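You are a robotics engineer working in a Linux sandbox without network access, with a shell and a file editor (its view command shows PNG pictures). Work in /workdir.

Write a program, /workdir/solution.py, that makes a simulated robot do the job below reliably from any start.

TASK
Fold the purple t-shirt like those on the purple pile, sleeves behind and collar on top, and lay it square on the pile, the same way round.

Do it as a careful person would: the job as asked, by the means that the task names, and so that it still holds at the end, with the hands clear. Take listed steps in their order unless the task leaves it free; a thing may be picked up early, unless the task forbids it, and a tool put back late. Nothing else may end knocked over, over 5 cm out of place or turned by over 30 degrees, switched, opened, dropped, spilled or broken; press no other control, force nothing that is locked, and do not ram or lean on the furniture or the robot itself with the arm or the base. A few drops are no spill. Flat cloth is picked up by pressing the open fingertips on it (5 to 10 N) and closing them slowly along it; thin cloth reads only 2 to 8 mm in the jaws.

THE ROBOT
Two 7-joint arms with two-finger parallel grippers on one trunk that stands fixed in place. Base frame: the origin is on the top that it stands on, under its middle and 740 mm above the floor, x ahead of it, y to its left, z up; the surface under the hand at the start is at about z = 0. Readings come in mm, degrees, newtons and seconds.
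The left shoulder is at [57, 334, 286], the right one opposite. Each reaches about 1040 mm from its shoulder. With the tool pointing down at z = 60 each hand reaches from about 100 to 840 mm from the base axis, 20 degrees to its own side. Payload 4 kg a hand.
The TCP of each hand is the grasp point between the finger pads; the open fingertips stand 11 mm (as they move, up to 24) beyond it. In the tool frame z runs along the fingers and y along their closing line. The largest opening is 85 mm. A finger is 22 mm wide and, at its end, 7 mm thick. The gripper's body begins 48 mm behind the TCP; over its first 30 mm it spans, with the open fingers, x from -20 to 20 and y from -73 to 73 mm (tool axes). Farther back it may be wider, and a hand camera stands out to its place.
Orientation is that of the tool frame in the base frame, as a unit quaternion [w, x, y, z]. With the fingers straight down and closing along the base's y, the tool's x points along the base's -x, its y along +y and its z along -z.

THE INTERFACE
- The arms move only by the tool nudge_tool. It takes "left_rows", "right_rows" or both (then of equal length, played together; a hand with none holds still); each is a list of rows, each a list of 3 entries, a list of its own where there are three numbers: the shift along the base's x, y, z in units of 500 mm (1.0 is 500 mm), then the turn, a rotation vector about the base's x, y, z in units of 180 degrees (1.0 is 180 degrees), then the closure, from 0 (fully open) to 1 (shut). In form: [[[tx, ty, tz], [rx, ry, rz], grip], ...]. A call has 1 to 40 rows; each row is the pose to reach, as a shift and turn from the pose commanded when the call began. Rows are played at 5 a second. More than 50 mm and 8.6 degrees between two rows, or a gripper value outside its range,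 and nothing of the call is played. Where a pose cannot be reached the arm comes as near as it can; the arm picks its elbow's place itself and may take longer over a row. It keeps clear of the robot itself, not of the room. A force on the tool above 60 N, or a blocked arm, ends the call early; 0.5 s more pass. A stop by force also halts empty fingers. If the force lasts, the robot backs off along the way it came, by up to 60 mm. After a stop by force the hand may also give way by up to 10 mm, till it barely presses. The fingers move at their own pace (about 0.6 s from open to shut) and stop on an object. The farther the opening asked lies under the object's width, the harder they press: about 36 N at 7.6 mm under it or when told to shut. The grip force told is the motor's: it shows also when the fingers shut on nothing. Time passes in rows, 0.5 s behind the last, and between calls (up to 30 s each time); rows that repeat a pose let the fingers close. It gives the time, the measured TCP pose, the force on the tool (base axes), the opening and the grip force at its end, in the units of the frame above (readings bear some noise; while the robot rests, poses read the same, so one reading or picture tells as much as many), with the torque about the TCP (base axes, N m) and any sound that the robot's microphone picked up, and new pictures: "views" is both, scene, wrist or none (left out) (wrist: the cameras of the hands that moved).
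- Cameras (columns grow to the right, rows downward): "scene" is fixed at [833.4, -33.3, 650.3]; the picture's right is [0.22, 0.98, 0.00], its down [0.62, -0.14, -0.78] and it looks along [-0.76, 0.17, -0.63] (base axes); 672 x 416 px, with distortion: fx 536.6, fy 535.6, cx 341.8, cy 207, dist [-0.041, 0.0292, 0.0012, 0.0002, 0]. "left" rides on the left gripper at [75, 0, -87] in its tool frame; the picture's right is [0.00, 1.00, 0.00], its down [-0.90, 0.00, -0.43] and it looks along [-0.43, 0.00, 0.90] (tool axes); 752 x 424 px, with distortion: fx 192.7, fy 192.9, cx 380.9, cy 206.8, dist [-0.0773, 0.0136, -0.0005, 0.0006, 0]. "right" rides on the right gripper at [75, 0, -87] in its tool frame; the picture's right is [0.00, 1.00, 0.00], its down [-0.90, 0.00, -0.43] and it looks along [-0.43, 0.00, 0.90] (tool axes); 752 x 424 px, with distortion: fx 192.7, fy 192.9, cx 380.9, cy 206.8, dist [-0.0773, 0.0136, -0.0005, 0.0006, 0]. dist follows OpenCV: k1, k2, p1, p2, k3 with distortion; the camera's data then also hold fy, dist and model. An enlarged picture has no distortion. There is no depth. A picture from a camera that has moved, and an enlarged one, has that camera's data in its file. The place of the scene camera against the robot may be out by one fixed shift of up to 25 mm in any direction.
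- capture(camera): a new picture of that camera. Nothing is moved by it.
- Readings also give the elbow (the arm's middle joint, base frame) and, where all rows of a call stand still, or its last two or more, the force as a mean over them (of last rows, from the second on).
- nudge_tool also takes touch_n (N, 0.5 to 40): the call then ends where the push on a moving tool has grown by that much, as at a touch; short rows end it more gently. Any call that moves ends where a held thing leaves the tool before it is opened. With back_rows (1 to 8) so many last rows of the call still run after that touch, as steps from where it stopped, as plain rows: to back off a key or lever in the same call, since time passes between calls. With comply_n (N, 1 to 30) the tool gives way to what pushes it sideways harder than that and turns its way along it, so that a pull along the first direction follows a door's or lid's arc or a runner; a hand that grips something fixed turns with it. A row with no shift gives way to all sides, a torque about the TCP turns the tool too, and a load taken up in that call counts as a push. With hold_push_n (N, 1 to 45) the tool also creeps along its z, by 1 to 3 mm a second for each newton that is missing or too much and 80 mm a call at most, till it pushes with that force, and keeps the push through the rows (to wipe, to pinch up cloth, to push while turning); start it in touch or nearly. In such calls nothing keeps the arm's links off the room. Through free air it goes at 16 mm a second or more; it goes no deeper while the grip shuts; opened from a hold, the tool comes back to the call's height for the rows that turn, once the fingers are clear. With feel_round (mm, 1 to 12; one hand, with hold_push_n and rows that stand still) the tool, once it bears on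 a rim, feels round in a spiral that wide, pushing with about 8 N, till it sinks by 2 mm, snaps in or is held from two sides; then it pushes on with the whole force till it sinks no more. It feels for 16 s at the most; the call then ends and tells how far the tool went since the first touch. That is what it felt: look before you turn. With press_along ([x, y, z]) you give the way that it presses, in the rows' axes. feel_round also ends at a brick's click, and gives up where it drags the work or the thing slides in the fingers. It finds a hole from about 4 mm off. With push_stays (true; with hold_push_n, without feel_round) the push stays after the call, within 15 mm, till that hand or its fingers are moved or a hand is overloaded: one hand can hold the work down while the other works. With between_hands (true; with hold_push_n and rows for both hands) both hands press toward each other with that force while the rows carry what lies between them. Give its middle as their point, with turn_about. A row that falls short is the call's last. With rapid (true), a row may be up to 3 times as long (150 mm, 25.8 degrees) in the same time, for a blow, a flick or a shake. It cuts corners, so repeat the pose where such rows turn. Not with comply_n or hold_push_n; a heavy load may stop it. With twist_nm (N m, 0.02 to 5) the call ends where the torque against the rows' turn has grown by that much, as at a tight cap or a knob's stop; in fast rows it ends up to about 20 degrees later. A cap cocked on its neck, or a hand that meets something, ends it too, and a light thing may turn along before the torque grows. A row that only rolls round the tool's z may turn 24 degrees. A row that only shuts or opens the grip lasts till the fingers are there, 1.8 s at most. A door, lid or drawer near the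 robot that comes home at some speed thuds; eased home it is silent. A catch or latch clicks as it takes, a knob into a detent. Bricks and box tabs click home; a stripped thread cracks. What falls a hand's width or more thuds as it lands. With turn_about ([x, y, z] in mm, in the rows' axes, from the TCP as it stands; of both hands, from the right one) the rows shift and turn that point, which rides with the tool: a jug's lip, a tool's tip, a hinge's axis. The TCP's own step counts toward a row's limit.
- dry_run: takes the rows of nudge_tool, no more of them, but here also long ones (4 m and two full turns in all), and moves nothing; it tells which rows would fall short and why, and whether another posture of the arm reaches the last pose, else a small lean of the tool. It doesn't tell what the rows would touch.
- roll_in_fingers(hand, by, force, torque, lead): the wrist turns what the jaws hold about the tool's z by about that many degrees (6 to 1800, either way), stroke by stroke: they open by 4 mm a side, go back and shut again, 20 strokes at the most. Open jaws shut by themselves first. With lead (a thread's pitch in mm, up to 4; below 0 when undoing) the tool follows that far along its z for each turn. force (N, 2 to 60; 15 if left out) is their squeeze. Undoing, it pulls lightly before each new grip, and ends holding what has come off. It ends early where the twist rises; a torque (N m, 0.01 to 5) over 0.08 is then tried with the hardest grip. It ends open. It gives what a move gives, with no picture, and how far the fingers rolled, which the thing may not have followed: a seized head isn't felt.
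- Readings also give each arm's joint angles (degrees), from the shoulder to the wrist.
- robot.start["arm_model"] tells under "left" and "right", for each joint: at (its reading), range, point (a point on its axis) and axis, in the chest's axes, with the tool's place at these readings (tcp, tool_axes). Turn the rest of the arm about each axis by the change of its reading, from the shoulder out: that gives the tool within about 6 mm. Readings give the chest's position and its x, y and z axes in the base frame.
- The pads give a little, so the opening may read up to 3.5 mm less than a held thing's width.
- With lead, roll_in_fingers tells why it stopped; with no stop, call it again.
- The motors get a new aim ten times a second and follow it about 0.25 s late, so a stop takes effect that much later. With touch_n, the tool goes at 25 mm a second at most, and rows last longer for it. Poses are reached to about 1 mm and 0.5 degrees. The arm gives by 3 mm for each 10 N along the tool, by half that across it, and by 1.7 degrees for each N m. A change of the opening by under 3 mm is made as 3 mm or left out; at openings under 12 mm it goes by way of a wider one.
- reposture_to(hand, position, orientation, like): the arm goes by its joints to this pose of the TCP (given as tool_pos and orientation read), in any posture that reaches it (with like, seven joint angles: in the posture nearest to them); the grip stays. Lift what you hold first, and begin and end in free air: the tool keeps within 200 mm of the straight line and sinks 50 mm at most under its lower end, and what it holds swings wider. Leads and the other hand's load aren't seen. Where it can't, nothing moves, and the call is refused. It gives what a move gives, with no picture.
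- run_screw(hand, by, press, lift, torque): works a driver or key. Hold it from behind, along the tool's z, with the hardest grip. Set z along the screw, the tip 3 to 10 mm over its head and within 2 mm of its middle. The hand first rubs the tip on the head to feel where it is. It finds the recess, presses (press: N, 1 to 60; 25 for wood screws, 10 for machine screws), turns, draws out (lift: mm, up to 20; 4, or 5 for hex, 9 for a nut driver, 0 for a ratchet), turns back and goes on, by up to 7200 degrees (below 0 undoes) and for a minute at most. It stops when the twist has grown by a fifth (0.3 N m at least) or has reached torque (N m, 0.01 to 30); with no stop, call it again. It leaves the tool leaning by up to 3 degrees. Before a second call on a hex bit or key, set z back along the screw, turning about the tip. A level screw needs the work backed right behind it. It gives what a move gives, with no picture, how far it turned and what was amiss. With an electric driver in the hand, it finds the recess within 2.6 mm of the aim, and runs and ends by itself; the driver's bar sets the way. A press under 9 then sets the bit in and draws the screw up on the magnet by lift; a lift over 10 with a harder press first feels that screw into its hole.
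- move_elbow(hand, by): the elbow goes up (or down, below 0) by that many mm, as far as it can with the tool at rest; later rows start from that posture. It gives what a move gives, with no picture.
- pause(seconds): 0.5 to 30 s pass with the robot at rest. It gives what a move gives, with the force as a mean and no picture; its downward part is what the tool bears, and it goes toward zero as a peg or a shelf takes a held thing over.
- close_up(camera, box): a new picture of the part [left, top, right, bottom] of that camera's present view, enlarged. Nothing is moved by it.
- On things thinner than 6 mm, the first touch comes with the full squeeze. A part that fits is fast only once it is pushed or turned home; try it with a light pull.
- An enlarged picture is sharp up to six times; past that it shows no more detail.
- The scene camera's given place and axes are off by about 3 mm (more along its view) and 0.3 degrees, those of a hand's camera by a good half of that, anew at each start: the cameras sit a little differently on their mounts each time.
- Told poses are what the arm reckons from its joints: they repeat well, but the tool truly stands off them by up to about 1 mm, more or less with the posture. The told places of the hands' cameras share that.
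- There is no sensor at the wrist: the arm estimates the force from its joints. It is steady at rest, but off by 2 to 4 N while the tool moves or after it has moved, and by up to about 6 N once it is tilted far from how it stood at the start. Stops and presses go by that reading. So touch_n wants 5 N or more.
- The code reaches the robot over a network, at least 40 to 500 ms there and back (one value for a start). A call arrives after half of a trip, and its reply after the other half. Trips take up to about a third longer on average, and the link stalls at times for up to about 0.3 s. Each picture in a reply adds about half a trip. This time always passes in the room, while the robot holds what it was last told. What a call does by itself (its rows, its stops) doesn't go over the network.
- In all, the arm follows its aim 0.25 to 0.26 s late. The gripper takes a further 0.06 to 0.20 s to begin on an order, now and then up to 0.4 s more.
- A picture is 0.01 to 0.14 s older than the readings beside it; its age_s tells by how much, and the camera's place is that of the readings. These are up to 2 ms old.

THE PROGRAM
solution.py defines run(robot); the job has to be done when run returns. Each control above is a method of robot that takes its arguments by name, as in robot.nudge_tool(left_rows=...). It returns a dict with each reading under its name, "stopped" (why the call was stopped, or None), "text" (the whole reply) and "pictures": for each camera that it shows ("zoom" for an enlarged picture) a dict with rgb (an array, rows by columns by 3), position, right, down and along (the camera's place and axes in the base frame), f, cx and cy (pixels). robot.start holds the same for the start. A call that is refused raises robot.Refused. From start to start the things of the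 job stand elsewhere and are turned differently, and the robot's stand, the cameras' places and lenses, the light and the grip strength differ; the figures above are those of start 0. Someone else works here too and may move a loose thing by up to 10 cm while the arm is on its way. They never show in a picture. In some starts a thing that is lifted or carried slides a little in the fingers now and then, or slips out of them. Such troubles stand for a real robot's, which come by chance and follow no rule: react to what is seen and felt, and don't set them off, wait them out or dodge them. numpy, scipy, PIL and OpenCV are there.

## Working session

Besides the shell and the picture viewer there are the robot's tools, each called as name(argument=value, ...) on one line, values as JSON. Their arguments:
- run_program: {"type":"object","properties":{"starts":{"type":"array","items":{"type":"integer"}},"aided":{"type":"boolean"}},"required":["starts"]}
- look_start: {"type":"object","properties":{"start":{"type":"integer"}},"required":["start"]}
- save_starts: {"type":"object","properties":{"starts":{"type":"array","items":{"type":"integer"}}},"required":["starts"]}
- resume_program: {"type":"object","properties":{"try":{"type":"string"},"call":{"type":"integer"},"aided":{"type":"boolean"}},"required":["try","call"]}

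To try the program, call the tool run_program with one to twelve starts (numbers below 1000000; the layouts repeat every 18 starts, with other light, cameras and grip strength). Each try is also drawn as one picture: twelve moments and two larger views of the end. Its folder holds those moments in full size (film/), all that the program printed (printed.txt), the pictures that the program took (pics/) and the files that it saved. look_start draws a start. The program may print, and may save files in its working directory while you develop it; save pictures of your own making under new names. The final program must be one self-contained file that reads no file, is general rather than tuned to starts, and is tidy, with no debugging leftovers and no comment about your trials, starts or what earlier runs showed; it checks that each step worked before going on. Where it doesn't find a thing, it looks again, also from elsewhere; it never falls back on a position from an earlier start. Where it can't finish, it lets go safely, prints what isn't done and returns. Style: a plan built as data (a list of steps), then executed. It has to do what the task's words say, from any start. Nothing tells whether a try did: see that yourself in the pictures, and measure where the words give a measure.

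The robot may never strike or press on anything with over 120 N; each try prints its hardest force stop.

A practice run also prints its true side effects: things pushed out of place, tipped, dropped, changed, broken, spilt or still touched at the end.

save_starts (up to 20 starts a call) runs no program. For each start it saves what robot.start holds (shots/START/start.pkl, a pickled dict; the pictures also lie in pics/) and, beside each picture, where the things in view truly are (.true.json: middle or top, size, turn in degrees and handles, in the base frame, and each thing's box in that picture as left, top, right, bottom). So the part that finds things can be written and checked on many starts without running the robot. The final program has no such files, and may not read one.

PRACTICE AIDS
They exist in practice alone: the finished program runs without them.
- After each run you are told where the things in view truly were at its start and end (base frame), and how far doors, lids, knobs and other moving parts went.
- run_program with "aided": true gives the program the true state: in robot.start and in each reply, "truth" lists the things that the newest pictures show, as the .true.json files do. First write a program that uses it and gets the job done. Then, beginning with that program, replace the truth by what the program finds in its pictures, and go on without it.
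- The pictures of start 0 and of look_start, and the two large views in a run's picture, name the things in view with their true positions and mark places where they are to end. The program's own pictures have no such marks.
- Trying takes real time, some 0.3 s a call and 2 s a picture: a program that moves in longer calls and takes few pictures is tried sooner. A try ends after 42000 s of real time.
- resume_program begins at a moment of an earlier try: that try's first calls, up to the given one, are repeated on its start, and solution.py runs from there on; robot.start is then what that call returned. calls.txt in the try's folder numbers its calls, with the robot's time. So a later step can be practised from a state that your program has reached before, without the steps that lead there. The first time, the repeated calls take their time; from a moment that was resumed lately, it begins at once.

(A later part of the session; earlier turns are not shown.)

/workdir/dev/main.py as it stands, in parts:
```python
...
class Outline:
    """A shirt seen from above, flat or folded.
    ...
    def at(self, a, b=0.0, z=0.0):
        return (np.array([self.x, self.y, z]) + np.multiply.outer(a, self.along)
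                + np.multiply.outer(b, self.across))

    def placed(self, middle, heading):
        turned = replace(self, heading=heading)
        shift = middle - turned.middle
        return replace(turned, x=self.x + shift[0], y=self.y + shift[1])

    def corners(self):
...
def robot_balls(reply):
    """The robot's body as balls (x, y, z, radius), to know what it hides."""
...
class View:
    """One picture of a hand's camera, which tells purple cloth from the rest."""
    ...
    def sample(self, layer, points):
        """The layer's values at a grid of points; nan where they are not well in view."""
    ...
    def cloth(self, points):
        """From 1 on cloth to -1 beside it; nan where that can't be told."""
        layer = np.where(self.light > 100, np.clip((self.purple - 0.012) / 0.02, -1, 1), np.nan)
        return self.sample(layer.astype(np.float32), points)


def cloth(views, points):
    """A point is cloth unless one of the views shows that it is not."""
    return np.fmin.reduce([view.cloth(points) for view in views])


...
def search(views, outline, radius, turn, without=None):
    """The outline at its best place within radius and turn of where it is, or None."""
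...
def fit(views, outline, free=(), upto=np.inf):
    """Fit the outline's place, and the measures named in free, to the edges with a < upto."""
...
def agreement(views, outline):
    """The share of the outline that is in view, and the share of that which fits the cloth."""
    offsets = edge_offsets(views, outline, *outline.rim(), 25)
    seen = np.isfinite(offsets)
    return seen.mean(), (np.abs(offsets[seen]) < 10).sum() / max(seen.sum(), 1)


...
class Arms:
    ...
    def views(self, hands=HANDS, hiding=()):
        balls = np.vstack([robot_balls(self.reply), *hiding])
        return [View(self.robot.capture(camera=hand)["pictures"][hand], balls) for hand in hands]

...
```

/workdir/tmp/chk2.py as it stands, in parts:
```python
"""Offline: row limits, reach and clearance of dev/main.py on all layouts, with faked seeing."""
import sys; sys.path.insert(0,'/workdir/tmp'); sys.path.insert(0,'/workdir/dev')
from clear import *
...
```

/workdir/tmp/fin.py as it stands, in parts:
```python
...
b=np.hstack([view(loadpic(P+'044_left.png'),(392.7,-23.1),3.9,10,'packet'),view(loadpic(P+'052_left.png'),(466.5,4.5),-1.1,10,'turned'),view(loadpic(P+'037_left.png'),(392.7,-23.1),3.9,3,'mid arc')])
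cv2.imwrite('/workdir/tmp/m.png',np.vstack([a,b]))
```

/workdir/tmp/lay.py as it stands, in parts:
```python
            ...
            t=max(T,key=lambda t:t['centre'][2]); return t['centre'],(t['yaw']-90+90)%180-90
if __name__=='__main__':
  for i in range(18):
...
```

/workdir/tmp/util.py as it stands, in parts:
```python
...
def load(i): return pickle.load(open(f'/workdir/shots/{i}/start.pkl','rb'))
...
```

run_program(starts=[14,11,8,10], aided=true)

```text
start 14: the program ran to its end; ended at 122 s after 50 calls; force stops 0; side effects: none; picture: runs/007_start14/film.png
truly, at the start (base frame, mm): purple t-shirt middle [294.0, -35.0, 2.0], its own corners (two of the hem, then the upper outer ends) [[569.0, 42.0, 2.0], [454.0, -271.0, 2.0], [100.0, -232.0, 3.0], [273.0, 242.0, 3.0]], the middle of its top edge [104.0, 35.0, 2.0], 100% lying open
truly, at the end (base frame, mm): purple t-shirt middle [294.0, -35.0, 2.0], its own corners (two of the hem, then the upper outer ends) [[569.0, 42.0, 2.0], [454.0, -271.0, 2.0], [100.0, -232.0, 3.0], [273.0, 242.0, 3.0]], the middle of its top edge [104.0, 35.0, 2.0], 100% lying open; folded purple t-shirt middle [269.0, 475.0, 52.0], turned 110.0 degrees; folded purple t-shirt middle [265.0, 470.0, 31.0], turned 111.0 degrees; folded purple t-shirt middle [268.0, 476.0, 10.0], turned 108.0 degrees
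0, -22.0, 0.0, 0.0]} {'left': [175.3, -70.2, 90.2, 81.2, 68.0, 93.1, -147.7], 'right': [13.4, 30.5, -9.9, 103.7, 7.7, 45.6, -137.2]}
   AMISS a hand fell short of its aim
    5 rows 4 late 1.2 {'left': 65.3, 'right': 38.9} {'left': 10.6, 'right': 4.9} {'left': [377.0, 6.0, 40.0, 250.0, 22.0, 0.0, 16.0], 'right': [329.0, -125.0, 40.0, -290.0, -22.0, 0.0, 16.0]} {'left': [175.2, -66.4, 95.6, 110.9, 81.0, 74.8, -175.4], 'right': [61.7, 28.7, 20.3, 131.6, 23.3, 14.9, -176.5]}
   AMISS a hand fell short of its aim
    5 rows 5 late 0.5 {'left': 93.2, 'right': 66.0} {'left': 1.7, 'right': 9.2} {'left': [340.0, 20.0, 72.0, 250.0, 10.0, 0.0, 28.0], 'right': [292.0, -112.0, 72.0, -290.0, -10.0, 0.0, 28.0]} {'left': [175.3, -64.6, 97.7, 111.2, 80.0, 72.3, -175.2], 'right': [73.7, 30.8, 28.9, 134.3, 17.9, 11.7, -176.5]}
   AMISS a hand fell short of its aim
    5 rows 11 late 0.1 {'left': 130.4} {'left': 0.3} {'left': [459.0, -80.0, 310.0, 0.0, 0.0, 0.0, 85.0]} {'left': [175.6, -47.4, 90.8, 71.7, 48.9, 101.9, 108.8]}
   AMISS a hand fell short of its aim
    6 rows 16 late -0.1 {'left': 147.0} {'left': 0.8} {'left': [409.0, -80.0, 40.0, -20.0, 0.0, 0.0, 85.0]} {'left': [175.7, -59.3, 94.0, 98.5, 60.1, 82.1, 108.3]}
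   AMISS a hand fell short of its aim
    6 rows 11 late 1.3 {'left': 29.2} {'left': 0.3} {'left': [412.0, 10.0, 310.0, 180.0, 0.0, 0.0, 85.0]} {'left': [175.3, -43.0, 91.6, 78.5, 43.6, 97.5, -76.0]}
   AMISS a hand fell short of its aim
    7 rows 22 late 0.6 {'left': 61.7, 'right': 42.0} {'left': 1.5, 'right': 0.3} {'left': [367.0, 86.0, 50.0, 270.0, 10.0, -0.0, 42.0], 'right': [367.0, -66.0, 53.0, -90.0, 10.0, -14.0, 42.0]} {'left': [175.5, -31.1, 120.9, 121.6, 48.3, 46.1, -175.4], 'right': [30.3, 20.6, -6.8, 127.7, -11.8, 16.1, 65.9]}
   AMISS a hand fell short of its aim
    7 rows 3 late 1.1 {'left': 70.3, 'right': 27.1} {'left': 1.5, 'right': 0.3} {'left': [367.0, 86.0, 40.0, 270.0, 10.0, -0.0, 42.0], 'right': [367.0, -66.0, 40.0, -90.0, 10.0, -14.0, 42.0]} {'left': [175.7, -31.2, 121.1, 121.6, 48.6, 45.9, -175.6], 'right': [28.6, 25.0, -8.9, 129.5, -12.4, 9.8, 67.2]}
   AMISS a hand fell short of its aim
    7 rows 12 late -1.4 {'left': 187.1, 'right': 224.6} {'left': 8.4, 'right': 9.9} {'left': [483.0, 86.0, 259.0, 270.0, 0.0, -0.0, 0.0], 'right': [483.0, -66.0, 259.0, -90.0, 0.0, -14.0, 0.0]} {'left': [175.4, -34.7, 121.6, 119.7, 51.9, 46.7, -175.6], 'right': [26.2, 28.0, -9.6, 127.2, -11.7, 9.3, 68.6]}
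shut 0.0 0.0 clock 121.5 real 446 14:33:40

start 11: the program ran to its end; ended at 52 s after 25 calls; force stops 0; side effects: none; picture: runs/007_start11/film.png
truly, at the start (base frame, mm): purple t-shirt middle [355.0, 71.0, 2.0], its own corners (two of the hem, then the upper outer ends) [[592.0, 229.0, 2.0], [580.0, -104.0, 2.0], [232.0, -176.0, 3.0], [250.0, 328.0, 3.0]], the middle of its top edge [152.0, 79.0, 2.0], 100% lying open; folded purple t-shirt middle [387.0, 498.0, 52.0], turned 120.0 degrees; folded purple t-shirt middle [386.0, 495.0, 31.0], turned 121.0 degrees; folded purple t-shirt middle [387.0, 503.0, 10.0], turned 119.0 degrees
truly, at the end (base frame, mm): purple t-shirt middle [355.0, 71.0, 2.0], its own corners (two of the hem, then the upper outer ends) [[592.0, 229.0, 2.0], [580.0, -104.0, 2.0], [232.0, -176.0, 3.0], [250.0, 328.0, 3.0]], the middle of its top edge [152.0, 79.0, 2.0], 100% lying open
-17.5, 26.8, 31.2, 78.4, 118.1]}
    3 rows 1 late 2.3 {'left': 0.7, 'right': 0.4} {'left': 0.3, 'right': 0.2} {'left': [298.0, 305.0, 40.0, -2.0, -4.0, -3.0, 32.0], 'right': [564.0, 215.0, 40.0, -2.0, -4.0, 13.0, 32.0]} {'left': [46.7, 36.0, 65.4, 141.7, -57.8, 42.9, -111.9], 'right': [49.7, 74.2, -17.9, 24.2, 30.6, 79.6, 119.3]}
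   AMISS a hand fell short of its aim
    4 rows 18 late 1.1 {'right': 63.4, 'left': 107.6} {'right': 0.5, 'left': 1.3} {'right': [282.0, -161.0, 45.0, -2.0, 4.0, 0.0, 32.0], 'left': [553.0, -96.0, 45.0, -2.0, 4.0, 0.0, 32.0]} {'right': [3.6, 14.9, -34.4, 132.1, 9.8, 33.7, 132.9], 'left': [66.0, 80.6, 108.6, 65.8, -85.7, 110.5, -175.4]}
   AMISS a hand fell short of its aim
    4 rows 4 late 0.3 {'right': 42.6, 'left': 107.6} {'right': 0.5, 'left': 1.3} {'right': [282.0, -161.0, 40.0, -2.0, 4.0, 0.0, 32.0], 'left': [553.0, -96.0, 40.0, -2.0, 4.0, 0.0, 32.0]} {'right': [7.4, 19.0, -31.1, 134.3, 14.6, 27.8, 128.0], 'left': [66.3, 80.8, 108.4, 65.9, -85.8, 110.2, -175.2]}
   AMISS a hand fell short of its aim
    4 rows 10 late -0.5 {'right': 151.7, 'left': 52.4} {'right': 0.3, 'left': 0.6} {'right': [288.0, -0.0, 99.0, -2.0, 4.0, -0.0, 0.0], 'left': [555.0, -26.0, 41.0, -3.0, 3.0, 0.0, 0.0]} {'right': [13.9, 22.9, -27.3, 134.4, 18.6, 23.9, 122.0], 'left': [66.3, 84.5, 109.8, 66.3, -89.5, 109.9, -175.4]}
   AMISS a hand fell short of its aim
    4 rows 9 late -0.7 {'right': 218.0, 'left': 51.7} {'right': 0.3, 'left': 0.5} {'right': [291.0, 92.0, 40.0, -2.0, 4.0, -0.0, 0.0], 'left': [557.0, 8.0, 40.0, -3.0, 3.0, 0.0, 0.0]} {'right': [17.7, 23.4, -27.4, 131.5, 18.2, 26.2, 118.9], 'left': [66.4, 83.6, 105.6, 66.7, -87.0, 106.5, -174.9]}
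   AMISS a hand fell short of its aim
    4 rows 12 late -0.8 {'right': 273.1, 'left': 83.8} {'right': 0.3, 'left': 0.6} {'right': [293.0, 148.0, 86.0, -2.0, 4.0, -0.0, 28.0], 'left': [559.0, 64.0, 80.0, -3.0, 3.0, 0.0, 28.0]} {'right': [17.5, 23.4, -27.4, 131.6, 18.2, 26.1, 119.0], 'left': [66.6, 82.8, 101.7, 67.9, -84.4, 103.2, -173.9]}
   AMISS a hand fell short of its aim
    5 rows 40 late -5.9 {'left': 364.0, 'right': 388.5} {'left': 115.7, 'right': 121.1} {'left': [572.0, 129.0, 95.0, 268.0, -6.0, -0.0, 34.0], 'right': [567.0, -11.0, 95.0, -272.0, 6.0, 0.0, 34.0]} {'left': [78.1, 42.0, 120.4, 80.0, -41.2, 117.4, -175.5], 'right': [0.6, 8.4, -29.1, 77.8, 4.4, 95.1, 117.9]}
FAILED fold the hem to the collar row 1 steps farther than a row can; nothing moved
shut 0.0 0.0 clock 51.7 real 200 14:33:40

start 8: the program ran to its end; ended at 145 s after 51 calls; force stops 0; side effects: none; picture: runs/007_start8/film.png
truly, at the start (base frame, mm): purple t-shirt middle [306.0, 45.0, 2.0], its own corners (two of the hem, then the upper outer ends) [[500.0, 254.0, 2.0], [566.0, -73.0, 2.0], [243.0, -225.0, 3.0], [144.0, 269.0, 3.0]], the middle of its top edge [107.0, 5.0, 2.0], 100% lying open; folded purple t-shirt middle [358.0, 525.0, 52.0], turned 111.0 degrees; folded purple t-shirt middle [355.0, 520.0, 31.0], turned 112.0 degrees; folded purple t-shirt middle [357.0, 526.0, 10.0], turned 109.0 degrees
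truly, at the end (base frame, mm): purple t-shirt middle [306.0, 45.0, 2.0], its own corners (two of the hem, then the upper outer ends) [[500.0, 254.0, 2.0], [566.0, -73.0, 2.0], [243.0, -225.0, 3.0], [144.0, 269.0, 3.0]], the middle of its top edge [107.0, 5.0, 2.0], 100% lying open; folded purple t-shirt middle [358.0, 525.0, 52.0], turned 111.0 degrees; folded purple t-shirt middle [355.0, 520.0, 31.0], turned 112.0 degrees; folded purple t-shirt middle [357.0, 526.0, 10.0], turned 109.0 degrees
shirt [ 9.000e+01 -2.000e-01  1.130e+01  4.495e+02] (np.float64(1.0), np.float64(1.0))
    2 rows 9 late 2.3 {'left': 0.6} {'left': 0.2} {'left': [408.0, 368.0, 340.0, 0.0, 0.0, 0.0, 85.0]} {'left': [-60.9, 14.2, -68.8, 89.2, 13.3, 85.8, 171.7]}
pile [357.5 521.    0. ] [ 21.4 220.3  86.6  89.5  55. ]
    3 rows 22 late 2.6 {'left': 0.9, 'right': 0.5} {'left': 0.4, 'right': 0.4} {'left': [197.0, 256.0, 49.0, 11.0, -4.0, -21.0, 32.0], 'right': [479.0, 236.0, 45.0, 11.0, -4.0, 2.0, 32.0]} {'left': [-34.4, 41.0, -58.3, 140.1, 32.9, 38.2, 118.0], 'right': [50.2, 73.6, -29.5, 25.5, 32.4, 85.7, 128.2]}
shut 0.0 0.0 clock 144.8 real 512 14:33:38

start 10: the program ran to its end; ended at 126 s after 50 calls; force stops 0; side effects: none; picture: runs/007_start10/film.png
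truly, at the start (base frame, mm): purple t-shirt middle [276.0, 19.0, 2.0], its own corners (two of the hem, then the upper outer ends) [[503.0, 192.0, 2.0], [512.0, -141.0, 2.0], [168.0, -237.0, 3.0], [154.0, 268.0, 3.0]], the middle of its top edge [73.0, 13.0, 2.0], 100% lying open; folded purple t-shirt middle [422.0, 451.0, 52.0], turned 68.0 degrees; folded purple t-shirt middle [417.0, 447.0, 31.0], turned 69.0 degrees; folded purple t-shirt middle [424.0, 449.0, 10.0], turned 66.0 degrees
truly, at the end (base frame, mm): purple t-shirt middle [276.0, 19.0, 2.0], its own corners (two of the hem, then the upper outer ends) [[503.0, 192.0, 2.0], [512.0, -141.0, 2.0], [168.0, -237.0, 3.0], [154.0, 268.0, 3.0]], the middle of its top edge [73.0, 13.0, 2.0], 100% lying open; folded purple t-shirt middle [422.0, 451.0, 52.0], turned 68.0 degrees; folded purple t-shirt middle [417.0, 447.0, 31.0], turned 69.0 degrees; folded purple t-shirt middle [424.0, 449.0, 10.0], turned 66.0 degrees
shirt [ 56.1  12.2   1.7 447. ] (np.float64(1.0), np.float64(0.9886363636363636))
pile [416.6 450.8   0. ] [-21.2 220.   91.3  84.9  53. ]
shut 0.0 0.0 clock 125.9 real 457 14:33:40
```

```bash
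cd /workdir; cut -c1-420 runs/007_start14/printed.txt | head -30; echo; cut -c1-420 runs/007_start11/printed.txt | head -12; cat runs/007_start11/calls.txt | head -20; python3 - <<'E'
import pickle
for s in (14,11,8,10):
    print(s)
    for pics,r in pickle.load(open(f'runs/007_start{s}/views.pkl','rb')): print('  ',r['clock'],r['left_tool_pos'],r['left_joint angles'],r['right_joint angles'])
E
```

```text
shirt [ 88.4  36.8 -20.  446.2] (np.float64(1.0), np.float64(0.9943181818181818))
pile [268.5 470.8   0. ] [ 20.7 221.2  85.4  91.1  53. ]
    3 rows 17 late 2.2 {'left': 0.6, 'right': 0.7} {'left': 0.2, 'right': 0.2} {'left': [313.0, 200.0, 45.0, -20.0, -4.0, 0.0, 32.0], 'right': [540.0, 37.0, 45.0, -20.0, -4.0, 0.0, 32.0]} {'left': [161.3, -33.0, 129.6, 136.4, 46.9, 29.2, 130.4], 'right': [22.7, 61.3, -38.8, 61.7, 37.2, 71.9, 100.6]}
    3 rows 8 late 1.2 {'left': 8.2, 'right': 0.3} {'left': 0.4, 'right': 0.2} {'left': [258.0, 49.0, 96.0, -20.0, -4.0, 0.0, 0.0], 'right': [516.0, -27.0, 42.0, -20.0, -4.0, 0.0, 0.0]} {'left': [175.5, -50.9, 94.8, 125.8, 58.8, 61.0, 87.2], 'right': [15.1, 55.3, -39.2, 77.6, 37.8, 63.9, 99.1]}
   AMISS a hand fell short of its aim
    3 rows 6 late -0.3 {'left': 115.5, 'right': 26.0} {'left': 0.4, 'right': 0.2} {'left': [226.0, -38.0, 40.0, -20.0, -4.0, 0.0, 0.0], 'right': [504.0, -61.0, 40.0, -20.0, -4.0, 0.0, 0.0]} {'left': [175.5, -50.7, 94.9, 125.8, 58.7, 60.9, 87.2], 'right': [14.2, 54.8, -39.2, 79.5, 37.9, 62.7, 98.9]}
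   AMISS a hand fell short of its aim
    3 rows 9 late -0.4 {'left': 157.7, 'right': 81.9} {'left': 0.4, 'right': 0.2} {'left': [207.0, -90.0, 80.0, -20.0, -4.0, 0.0, 28.0], 'right': [485.0, -113.0, 80.0, -20.0, -4.0, 0.0, 28.0]} {'left': [175.5, -50.7, 94.9, 125.8, 58.7, 61.0, 87.2], 'right': [13.1, 53.9, -39.2, 81.5, 38.0, 61.7, 98.9]}
   AMISS a hand fell short of its aim
    4 rows 20 late -0.6 {'right': 133.2, 'left': 314.3} {'right': 19.3, 'left': 3.1} {'right': [155.0, -232.0, 51.0, -20.0, 4.0, -32.0, 32.0], 'left': [434.0, -254.0, 45.0, -20.0, 4.0, -0.0, 32.0]} {'right': [-42.7, 14.4, -65.8, 129.7, 3.8, 52.5, 134.2], 'left': [175.3, -60.1, 91.1, 92.9, 60.6, 88.3, 112.9]}
   AMISS a hand fell short of its aim
    4 rows 8 late -0.7 {'right': 121.1, 'left': 315.6} {'right': 17.5, 'left': 3.1} {'right': [155.0, -232.0, 40.0, -20.0, 4.0, -33.0, 32.0], 'left': [434.0, -254.0, 40.0, -20.0, 4.0, -0.0, 32.0]} {'right': [-39.5, 18.9, -63.1, 131.7, 6.0, 49.7, 132.0], 'left': [175.4, -60.1, 91.3, 92.7, 60.6, 88.3, 112.6]}
   AMISS a hand fell short of its aim
    4 rows 15 late -2.1 {'right': 139.6, 'left': 254.4} {'right': 0.1, 'left': 0.4} {'right': [210.0, -82.0, 98.0, -20.0, 2.0, -16.0, 0.0], 'left': [457.0, -190.0, 40.0, -20.0, 1.0, 0.0, 0.0]} {'right': [-33.7, 21.0, -60.9, 133.3, 7.8, 45.8, 127.1], 'left': [175.3, -60.8, 91.8, 93.0, 61.5, 87.6, 112.7]}
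   AMISS a hand fell short of its aim
    4 rows 11 late -1.2 {'right': 210.5, 'left': 226.9} {'right': 0.3, 'left': 0.4} {'right': [241.0, 4.0, 40.0, -20.0, 2.0, -16.0, 0.0], 'left': [469.0, -159.0, 40.0, -20.0, 1.0, 0.0, 0.0]} {'right': [-25.6, 22.5, -59.1, 132.6, 8.3, 43.8, 120.7], 'left': [175.4, -61.6, 91.0, 92.6, 62.3, 88.5, 112.5]}
   AMISS a hand fell short of its aim
    4 rows 12 late -1.0 {'right': 218.0, 'left': 165.7} {'right': 0.2, 'left': 0.5} {'right': [261.0, 57.0, 86.0, -20.0, 2.0, -16.0, 28.0], 'left': [488.0, -106.0, 80.0, -20.0, 1.0, 0.0, 28.0]} {'right': [-14.7, 26.5, -54.8, 131.4, 11.1, 39.8, 112.8], 'left': [175.5, -61.5, 91.1, 92.4, 62.3, 88.4, 112.1]}
   AMISS a hand fell short of its aim
    5 rows 5 late 0.4 {'left': 134.5, 'right': 80.7} {'left': 2.5, 'right': 2.1} {'left': [521.0, -46.0, 46.0, 250.0, -6.0, 0.0, 34.0], 'right': [473.0, -178.0, 46.0, -290.0, 6.0, -0.0, 34.0]} {'left': [175.4, -68.1, 91.8, 78.5, 65.2, 94.5, -144.3], 'right': [10.7, 30.6, -11.2, 97.3, 4.0, 55.8, -132.9]}
   AMISS a hand fell short of its aim
    5 rows 4 late 0.1 {'left': 137.8, 'right': 55.9} {'left': 2.5, 'right': 1.6} {'left': [521.0, -46.0, 40.0, 250.0, -6.0, 0.0, 34.0], 'right': [473.0, -178.0, 40.0, -290.0, 6.0, -0.0, 34.0]} {'left': [175.4, -68.8, 90.9, 78.4, 66.0, 95.2, -144.6], 'right': [9.8, 33.6, -12.2, 99.1, 5.1, 51.4, -133.6]}
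   AMISS a hand fell short of its aim
    5 rows 11 late -1.2 {'left': 269.3, 'right': 206.6} {'left': 15.9, 'right': 4.9} {'left': [699.0, -111.0, 40.0, 250.0, 9.0, 10.0, 0.0], 'right': [651.0, -243.0, 40.0, -290.0, 0.0, 0.0, 0.0]} {'left': [175.5, -69.9, 90.4, 81.3, 67.0, 94.4, -147.5], 'right': [10.7, 34.6, -11.9, 102.2, 4.8, 47.6, -134.3]}
   AMISS a hand fell short of its aim
    5 rows 14 late -1.8 {'left': 97.3, 'right': 88.3} {'left': 12.8, 'right': 14.8} {'left': [517.0, -45.0, 157.0, 250.0, 10.0, 0.0, 0.0], 'right': [469.0, -177.0, 157.0, -290.0, -10.0, 0.0, 0.0]} {'left': [175.4, -69.0, 92.4, 80.9, 66.3, 91.8, -146.7], 'right': [9.1, 37.4, -11.3, 97.1, 5.4, 49.8, -132.1]}
   AMISS a hand fell short of its aim
    5 rows 10 late -0.9 {'left': 159.2, 'right': 165.6} {'left': 24.1, 'right': 21.1} {'left': [377.0, 6.0, 40.0, 250.0, 22.0, 0.0, 0.0], 'right': [329.0, -125.0, 40.0, -290.0, -22.0, 0.0, 0.0]} {'left': [175.3, -70.2, 90.2, 81.2, 68.0, 93.1, -147.7], 'right': [13.4, 30.5, -9.9, 103.7, 7.7, 45.6, -137.2]}
   AMISS a hand fell short of its aim
    5 rows 4 late 1.2 {'left': 65.3, 'right': 38.9} {'left': 10.6, 'right': 4.9} {'left': [377.0, 6.0, 40.0, 250.0, 22.0, 0.0, 16.0], 'right': [329.0, -125.0, 40.0, -290.0, -22.0, 0.0, 16.0]} {'left': [175.2, -66.4, 95.6, 110.9, 81.0, 74.8, -175.4], 'right': [61.7, 28.7, 20.3, 131.6, 23.3, 14.9, -176.5]}

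shirt [135.3  74.   -2.  445.4] (np.float64(1.0), np.float64(0.7727272727272727))
    2 rows 9 late 2.3 {'left': 0.6} {'left': 0.0} {'left': [432.0, 354.0, 340.0, 0.0, 0.0, 0.0, 85.0]} {'left': [57.4, 23.1, 90.0, 88.9, -23.1, 91.0, -147.8]}
pile [382.7 499.5   0. ] [ 30.6 218.9  87.5  87.1  55. ]
    3 rows 21 late 2.6 {'left': 0.3, 'right': 0.7} {'left': 0.3, 'right': 0.3} {'left': [298.0, 299.0, 45.0, -2.0, -4.0, -1.0, 32.0], 'right': [564.0, 214.0, 48.0, -2.0, -4.0, 14.0, 32.0]} {'left': [49.2, 33.8, 66.5, 143.4, -59.3, 40.8, -112.0], 'right': [49.8, 72.5, -17.5, 26.8, 31.2, 78.4, 118.1]}
    3 rows 1 late 2.3 {'left': 0.7, 'right': 0.4} {'left': 0.3, 'right': 0.2} {'left': [298.0, 305.0, 40.0, -2.0, -4.0, -3.0, 32.0], 'right': [564.0, 215.0, 40.0, -2.0, -4.0, 13.0, 32.0]} {'left': [46.7, 36.0, 65.4, 141.7, -57.8, 42.9, -111.9], 'right': [49.7, 74.2, -17.9, 24.2, 30.6, 79.6, 119.3]}
   AMISS a hand fell short of its aim
    4 rows 18 late 1.1 {'right': 63.4, 'left': 107.6} {'right': 0.5, 'left': 1.3} {'right': [282.0, -161.0, 45.0, -2.0, 4.0, 0.0, 32.0], 'left': [553.0, -96.0, 45.0, -2.0, 4.0, 0.0, 32.0]} {'right': [3.6, 14.9, -34.4, 132.1, 9.8, 33.7, 132.9], 'left': [66.0, 80.6, 108.6, 65.8, -85.7, 110.5, -175.4]}
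   AMISS a hand fell short of its aim
    4 rows 4 late 0.3 {'right': 42.6, 'left': 107.6} {'right': 0.5, 'left': 1.3} {'right': [282.0, -161.0, 40.0, -2.0, 4.0, 0.0, 32.0], 'left': [553.0, -96.0, 40.0, -2.0, 4.0, 0.0, 32.0]} {'right': [7.4, 19.0, -31.1, 134.3, 14.6, 27.8, 128.0], 'left': [66.3, 80.8, 108.4, 65.9, -85.8, 110.2, -175.2]}
   AMISS a hand fell short of its aim
    4 rows 10 late -0.5 {'right': 151.7, 'left': 52.4} {'right': 0.3, 'left': 0.6} {'right': [288.0, -0.0, 99.0, -2.0, 4.0, -0.0, 0.0], 'left': [555.0, -26.0, 41.0, -3.0, 3.0, 0.0, 0.0]} {'right': [13.9, 22.9, -27.3, 134.4, 18.6, 23.9, 122.0], 'left': [66.3, 84.5, 109.8, 66.3, -89.5, 109.9, -175.4]}
   AMISS a hand fell short of its aim
1 3.3 s nudge_tool
2 3.6 s capture
3 4.2 s capture
4 7.4 s nudge_tool
5 7.7 s capture
6 10.3 s nudge_tool
7 10.8 s capture
8 17.1 s nudge_tool
9 17.4 s capture
10 18.0 s capture
11 19.6 s nudge_tool
12 22.2 s nudge_tool
13 24.9 s nudge_tool
14 27.0 s nudge_tool
15 29.2 s nudge_tool
16 33.3 s nudge_tool
17 38.0 s nudge_tool
18 39.1 s nudge_tool
19 41.6 s nudge_tool
20 43.1 s nudge_tool
14
   2.7 [344.7, 170.1, 449.0] [-5.8, 4.0, -38.1, 77.3, 2.5, 99.5, 148.1] [-29.2, 8.6, -69.0, 76.9, 8.2, 99.8, 141.8]
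   6.5 [318.1, 320.7, 364.3] [18.2, -8.2, 13.7, 103.2, 1.9, 84.7, 175.2] [-29.2, 8.6, -69.0, 76.9, 8.2, 99.8, 141.8]
   9.7 [318.2, 470.9, 363.6] [69.5, -26.3, 66.9, 100.1, 24.0, 90.8, 175.3] [-29.2, 8.6, -69.0, 76.9, 8.2, 99.8, 141.8]
   15.3 [312.8, 201.3, 69.0] [161.3, -33.0, 129.6, 136.4, 46.9, 29.2, 130.4] [22.7, 61.3, -38.8, 61.7, 37.2, 71.9, 100.6]
11
   3.3 [345.1, 170.2, 449.2] [96.2, 28.3, 113.5, 79.7, -27.5, 110.0, -170.1] [-3.1, 3.8, -35.1, 77.2, 2.3, 99.6, 148.5]
   7.4 [431.3, 354.6, 364.0] [57.4, 23.1, 90.0, 88.9, -23.1, 91.0, -147.8] [-3.1, 3.8, -35.0, 77.2, 2.2, 99.6, 148.5]
   10.3 [431.4, 504.9, 363.8] [24.9, 25.2, 78.8, 82.4, -24.7, 92.1, -128.2] [-3.1, 3.8, -35.0, 77.2, 2.2, 99.6, 148.5]
   17.1 [298.4, 300.2, 68.9] [49.2, 33.8, 66.5, 143.4, -59.3, 40.8, -112.0] [49.8, 72.5, -17.5, 26.8, 31.2, 78.4, 118.1]
8
   2.8 [344.3, 169.7, 449.0] [-30.6, 9.7, -72.2, 76.6, 9.4, 100.3, 140.4] [-13.3, 4.8, -46.9, 77.0, 3.6, 99.7, 147.0]
   6.9 [408.0, 368.0, 363.6] [-60.9, 14.2, -68.8, 89.2, 13.3, 85.8, 171.7] [-13.3, 4.9, -46.9, 77.0, 3.6, 99.7, 147.0]
   9.9 [407.7, 518.4, 363.7] [-77.6, 34.8, -89.3, 81.7, 35.1, 96.4, 173.0] [-13.3, 4.9, -46.9, 77.0, 3.6, 99.7, 147.0]
   16.9 [204.2, 259.3, 71.3] [-34.4, 41.0, -58.3, 140.1, 32.9, 38.2, 118.0] [50.2, 73.6, -29.5, 25.5, 32.4, 85.7, 128.2]
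10
   2.4 [344.3, 170.3, 449.3] [-33.7, 11.8, -78.6, 76.7, 11.9, 100.7, 137.3] [-10.7, 4.6, -44.0, 77.1, 3.2, 99.6, 147.5]
   5.5 [467.4, 301.4, 364.4] [-40.3, 26.8, -71.5, 79.5, 25.4, 91.3, 151.2] [-10.7, 4.6, -44.0, 77.1, 3.2, 99.6, 147.5]
   7.8 [467.4, 451.2, 363.6] [-58.4, 30.1, -72.5, 76.5, 28.7, 93.2, 169.9] [-10.7, 4.6, -44.0, 77.1, 3.2, 99.6, 147.5]
   13.3 [211.3, 248.5, 71.1] [-26.7, 36.9, -55.1, 140.5, 32.5, 35.3, 123.3] [43.3, 66.2, -28.6, 43.7, 29.0, 78.1, 117.7]
```

```bash
cd /workdir; cat > tmp/ov.py <<'E'
import sys,pickle; sys.path.insert(0,'/workdir/dev'); sys.path.insert(0,'/workdir/tmp')
import numpy as np, cv2
import main as M
from dataclasses import replace
def mk(entry,hiding=()):
    pics,r=entry; b=np.vstack([M.robot_balls(r),*hiding]); return [M.View(p,b) for p in pics]
def draw(views,o,ext=(-40,500,-300,300),s=1.0,tag='',which=None):
    a,b=np.meshgrid(np.arange(ext[0],ext[1],s),np.arange(ext[2],ext[3],s),indexing='ij'); P=o.at(a,b,o.height)
    im=np.zeros(a.shape+(3,))
    for v in (views[::-1] if which is None else [views[which]]):
        c=np.stack([v.sample(v.picture['rgb'][...,k].astype('f4'),P) for k in (2,1,0)],-1); im=np.where(np.isfinite(c),c,im)
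    e=M.cloth(views,P); im=im.astype('u1').copy()
    m=(e>0).astype('u1'); edge=(cv2.dilate(m,np.ones((3,3)))>m)&(e<=0); im[edge]=(0,0,255)
    C=o.corners(); cv2.polylines(im,[(np.stack([C[:,1]-ext[2],C[:,0]-ext[0]],1)/s*16).astype('i4')],True,(0,255,0),1,cv2.LINE_AA,4)
    cv2.putText(im,tag,(5,18),0,0.55,(0,255,255),1); return im
def grid(ims,cols,out='/workdir/tmp/m.png'):
    H=max(i.shape[0] for i in ims); W=max(i.shape[1] for i in ims)
    ims=[np.pad(i,((0,H-i.shape[0]),(0,W-i.shape[1]),(0,0))) for i in ims]; ims+=[0*ims[0]]*(-len(ims)%cols)
    cv2.imwrite(out,np.vstack([np.hstack(ims[k:k+cols]) for k in range(0,len(ims),cols)]))
if __name__=='__main__':
    ims=[]
    for s in (11,14,8):
        D=pickle.load(open(f'/workdir/runs/007_start{s}/views.pkl','rb')); v=mk(D[0])
        o=M.fit(v,M.search(v,M.Outline().placed(np.array([330.,0,0]),0),260,60),['length']); ims.append(draw(v,o,tag=str(s)))
        h=mk(D[3]); o2=M.fit(h,o); print(o,o2,M.agreement(h,o2)); ims.append(draw(h,o,tag='hover'))
        p=M.search(v,M.Outline(length=227,left=90,right=90,height=40).placed(o.middle,0),680,85,without=o); print(p.middle,p.heading)
        w=mk(D[2]); p=M.fit(w,M.search(w,replace(p,height=54),130,85,without=o),('length','left','right')); ims.append(draw(w,p,(-30,250,-150,150),0.52))
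    grid(ims,3)
E
python3 tmp/ov.py
```

```text
Outline(x=np.float64(135.29363838289774), y=np.float64(73.97788631318727), heading=np.float64(-1.9723074080300402), length=np.float64(445.35841893635126), left=None, right=None, height=2.0) Outline(x=np.float64(132.73604416023255), y=np.float64(82.4569256009175), heading=np.float64(-3.1187251512006045), length=np.float64(445.35841893635126), left=None, right=None, height=2.0) (np.float64(0.38636363636363635), np.float64(1.0))
[381.84092782 504.31405617   0.        ] 30
Outline(x=np.float64(88.35168581881284), y=np.float64(36.838867246385526), heading=np.float64(-20.02837213650302), length=np.float64(446.1719840362183), left=None, right=None, height=2.0) Outline(x=np.float64(90.90700701383984), y=np.float64(35.513202557348905), heading=np.float64(-19.54977337164857), length=np.float64(446.1719840362183), left=None, right=None, height=2.0) (np.float64(0.3806818181818182), np.float64(1.0))
[267.94613788 470.43516643   0.        ] 20
Outline(x=np.float64(89.9695146433486), y=np.float64(-0.23848747630379435), heading=np.float64(11.338791359309278), length=np.float64(449.5084469938679), left=None, right=None, height=2.0) Outline(x=np.float64(93.32378055275261), y=np.float64(-2.122204591906503), heading=np.float64(11.706259603717575), length=np.float64(449.5084469938679), left=None, right=None, height=2.0) (np.float64(0.39204545454545453), np.float64(1.0))
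[358.33693374 517.95044302   0.        ] 20
```

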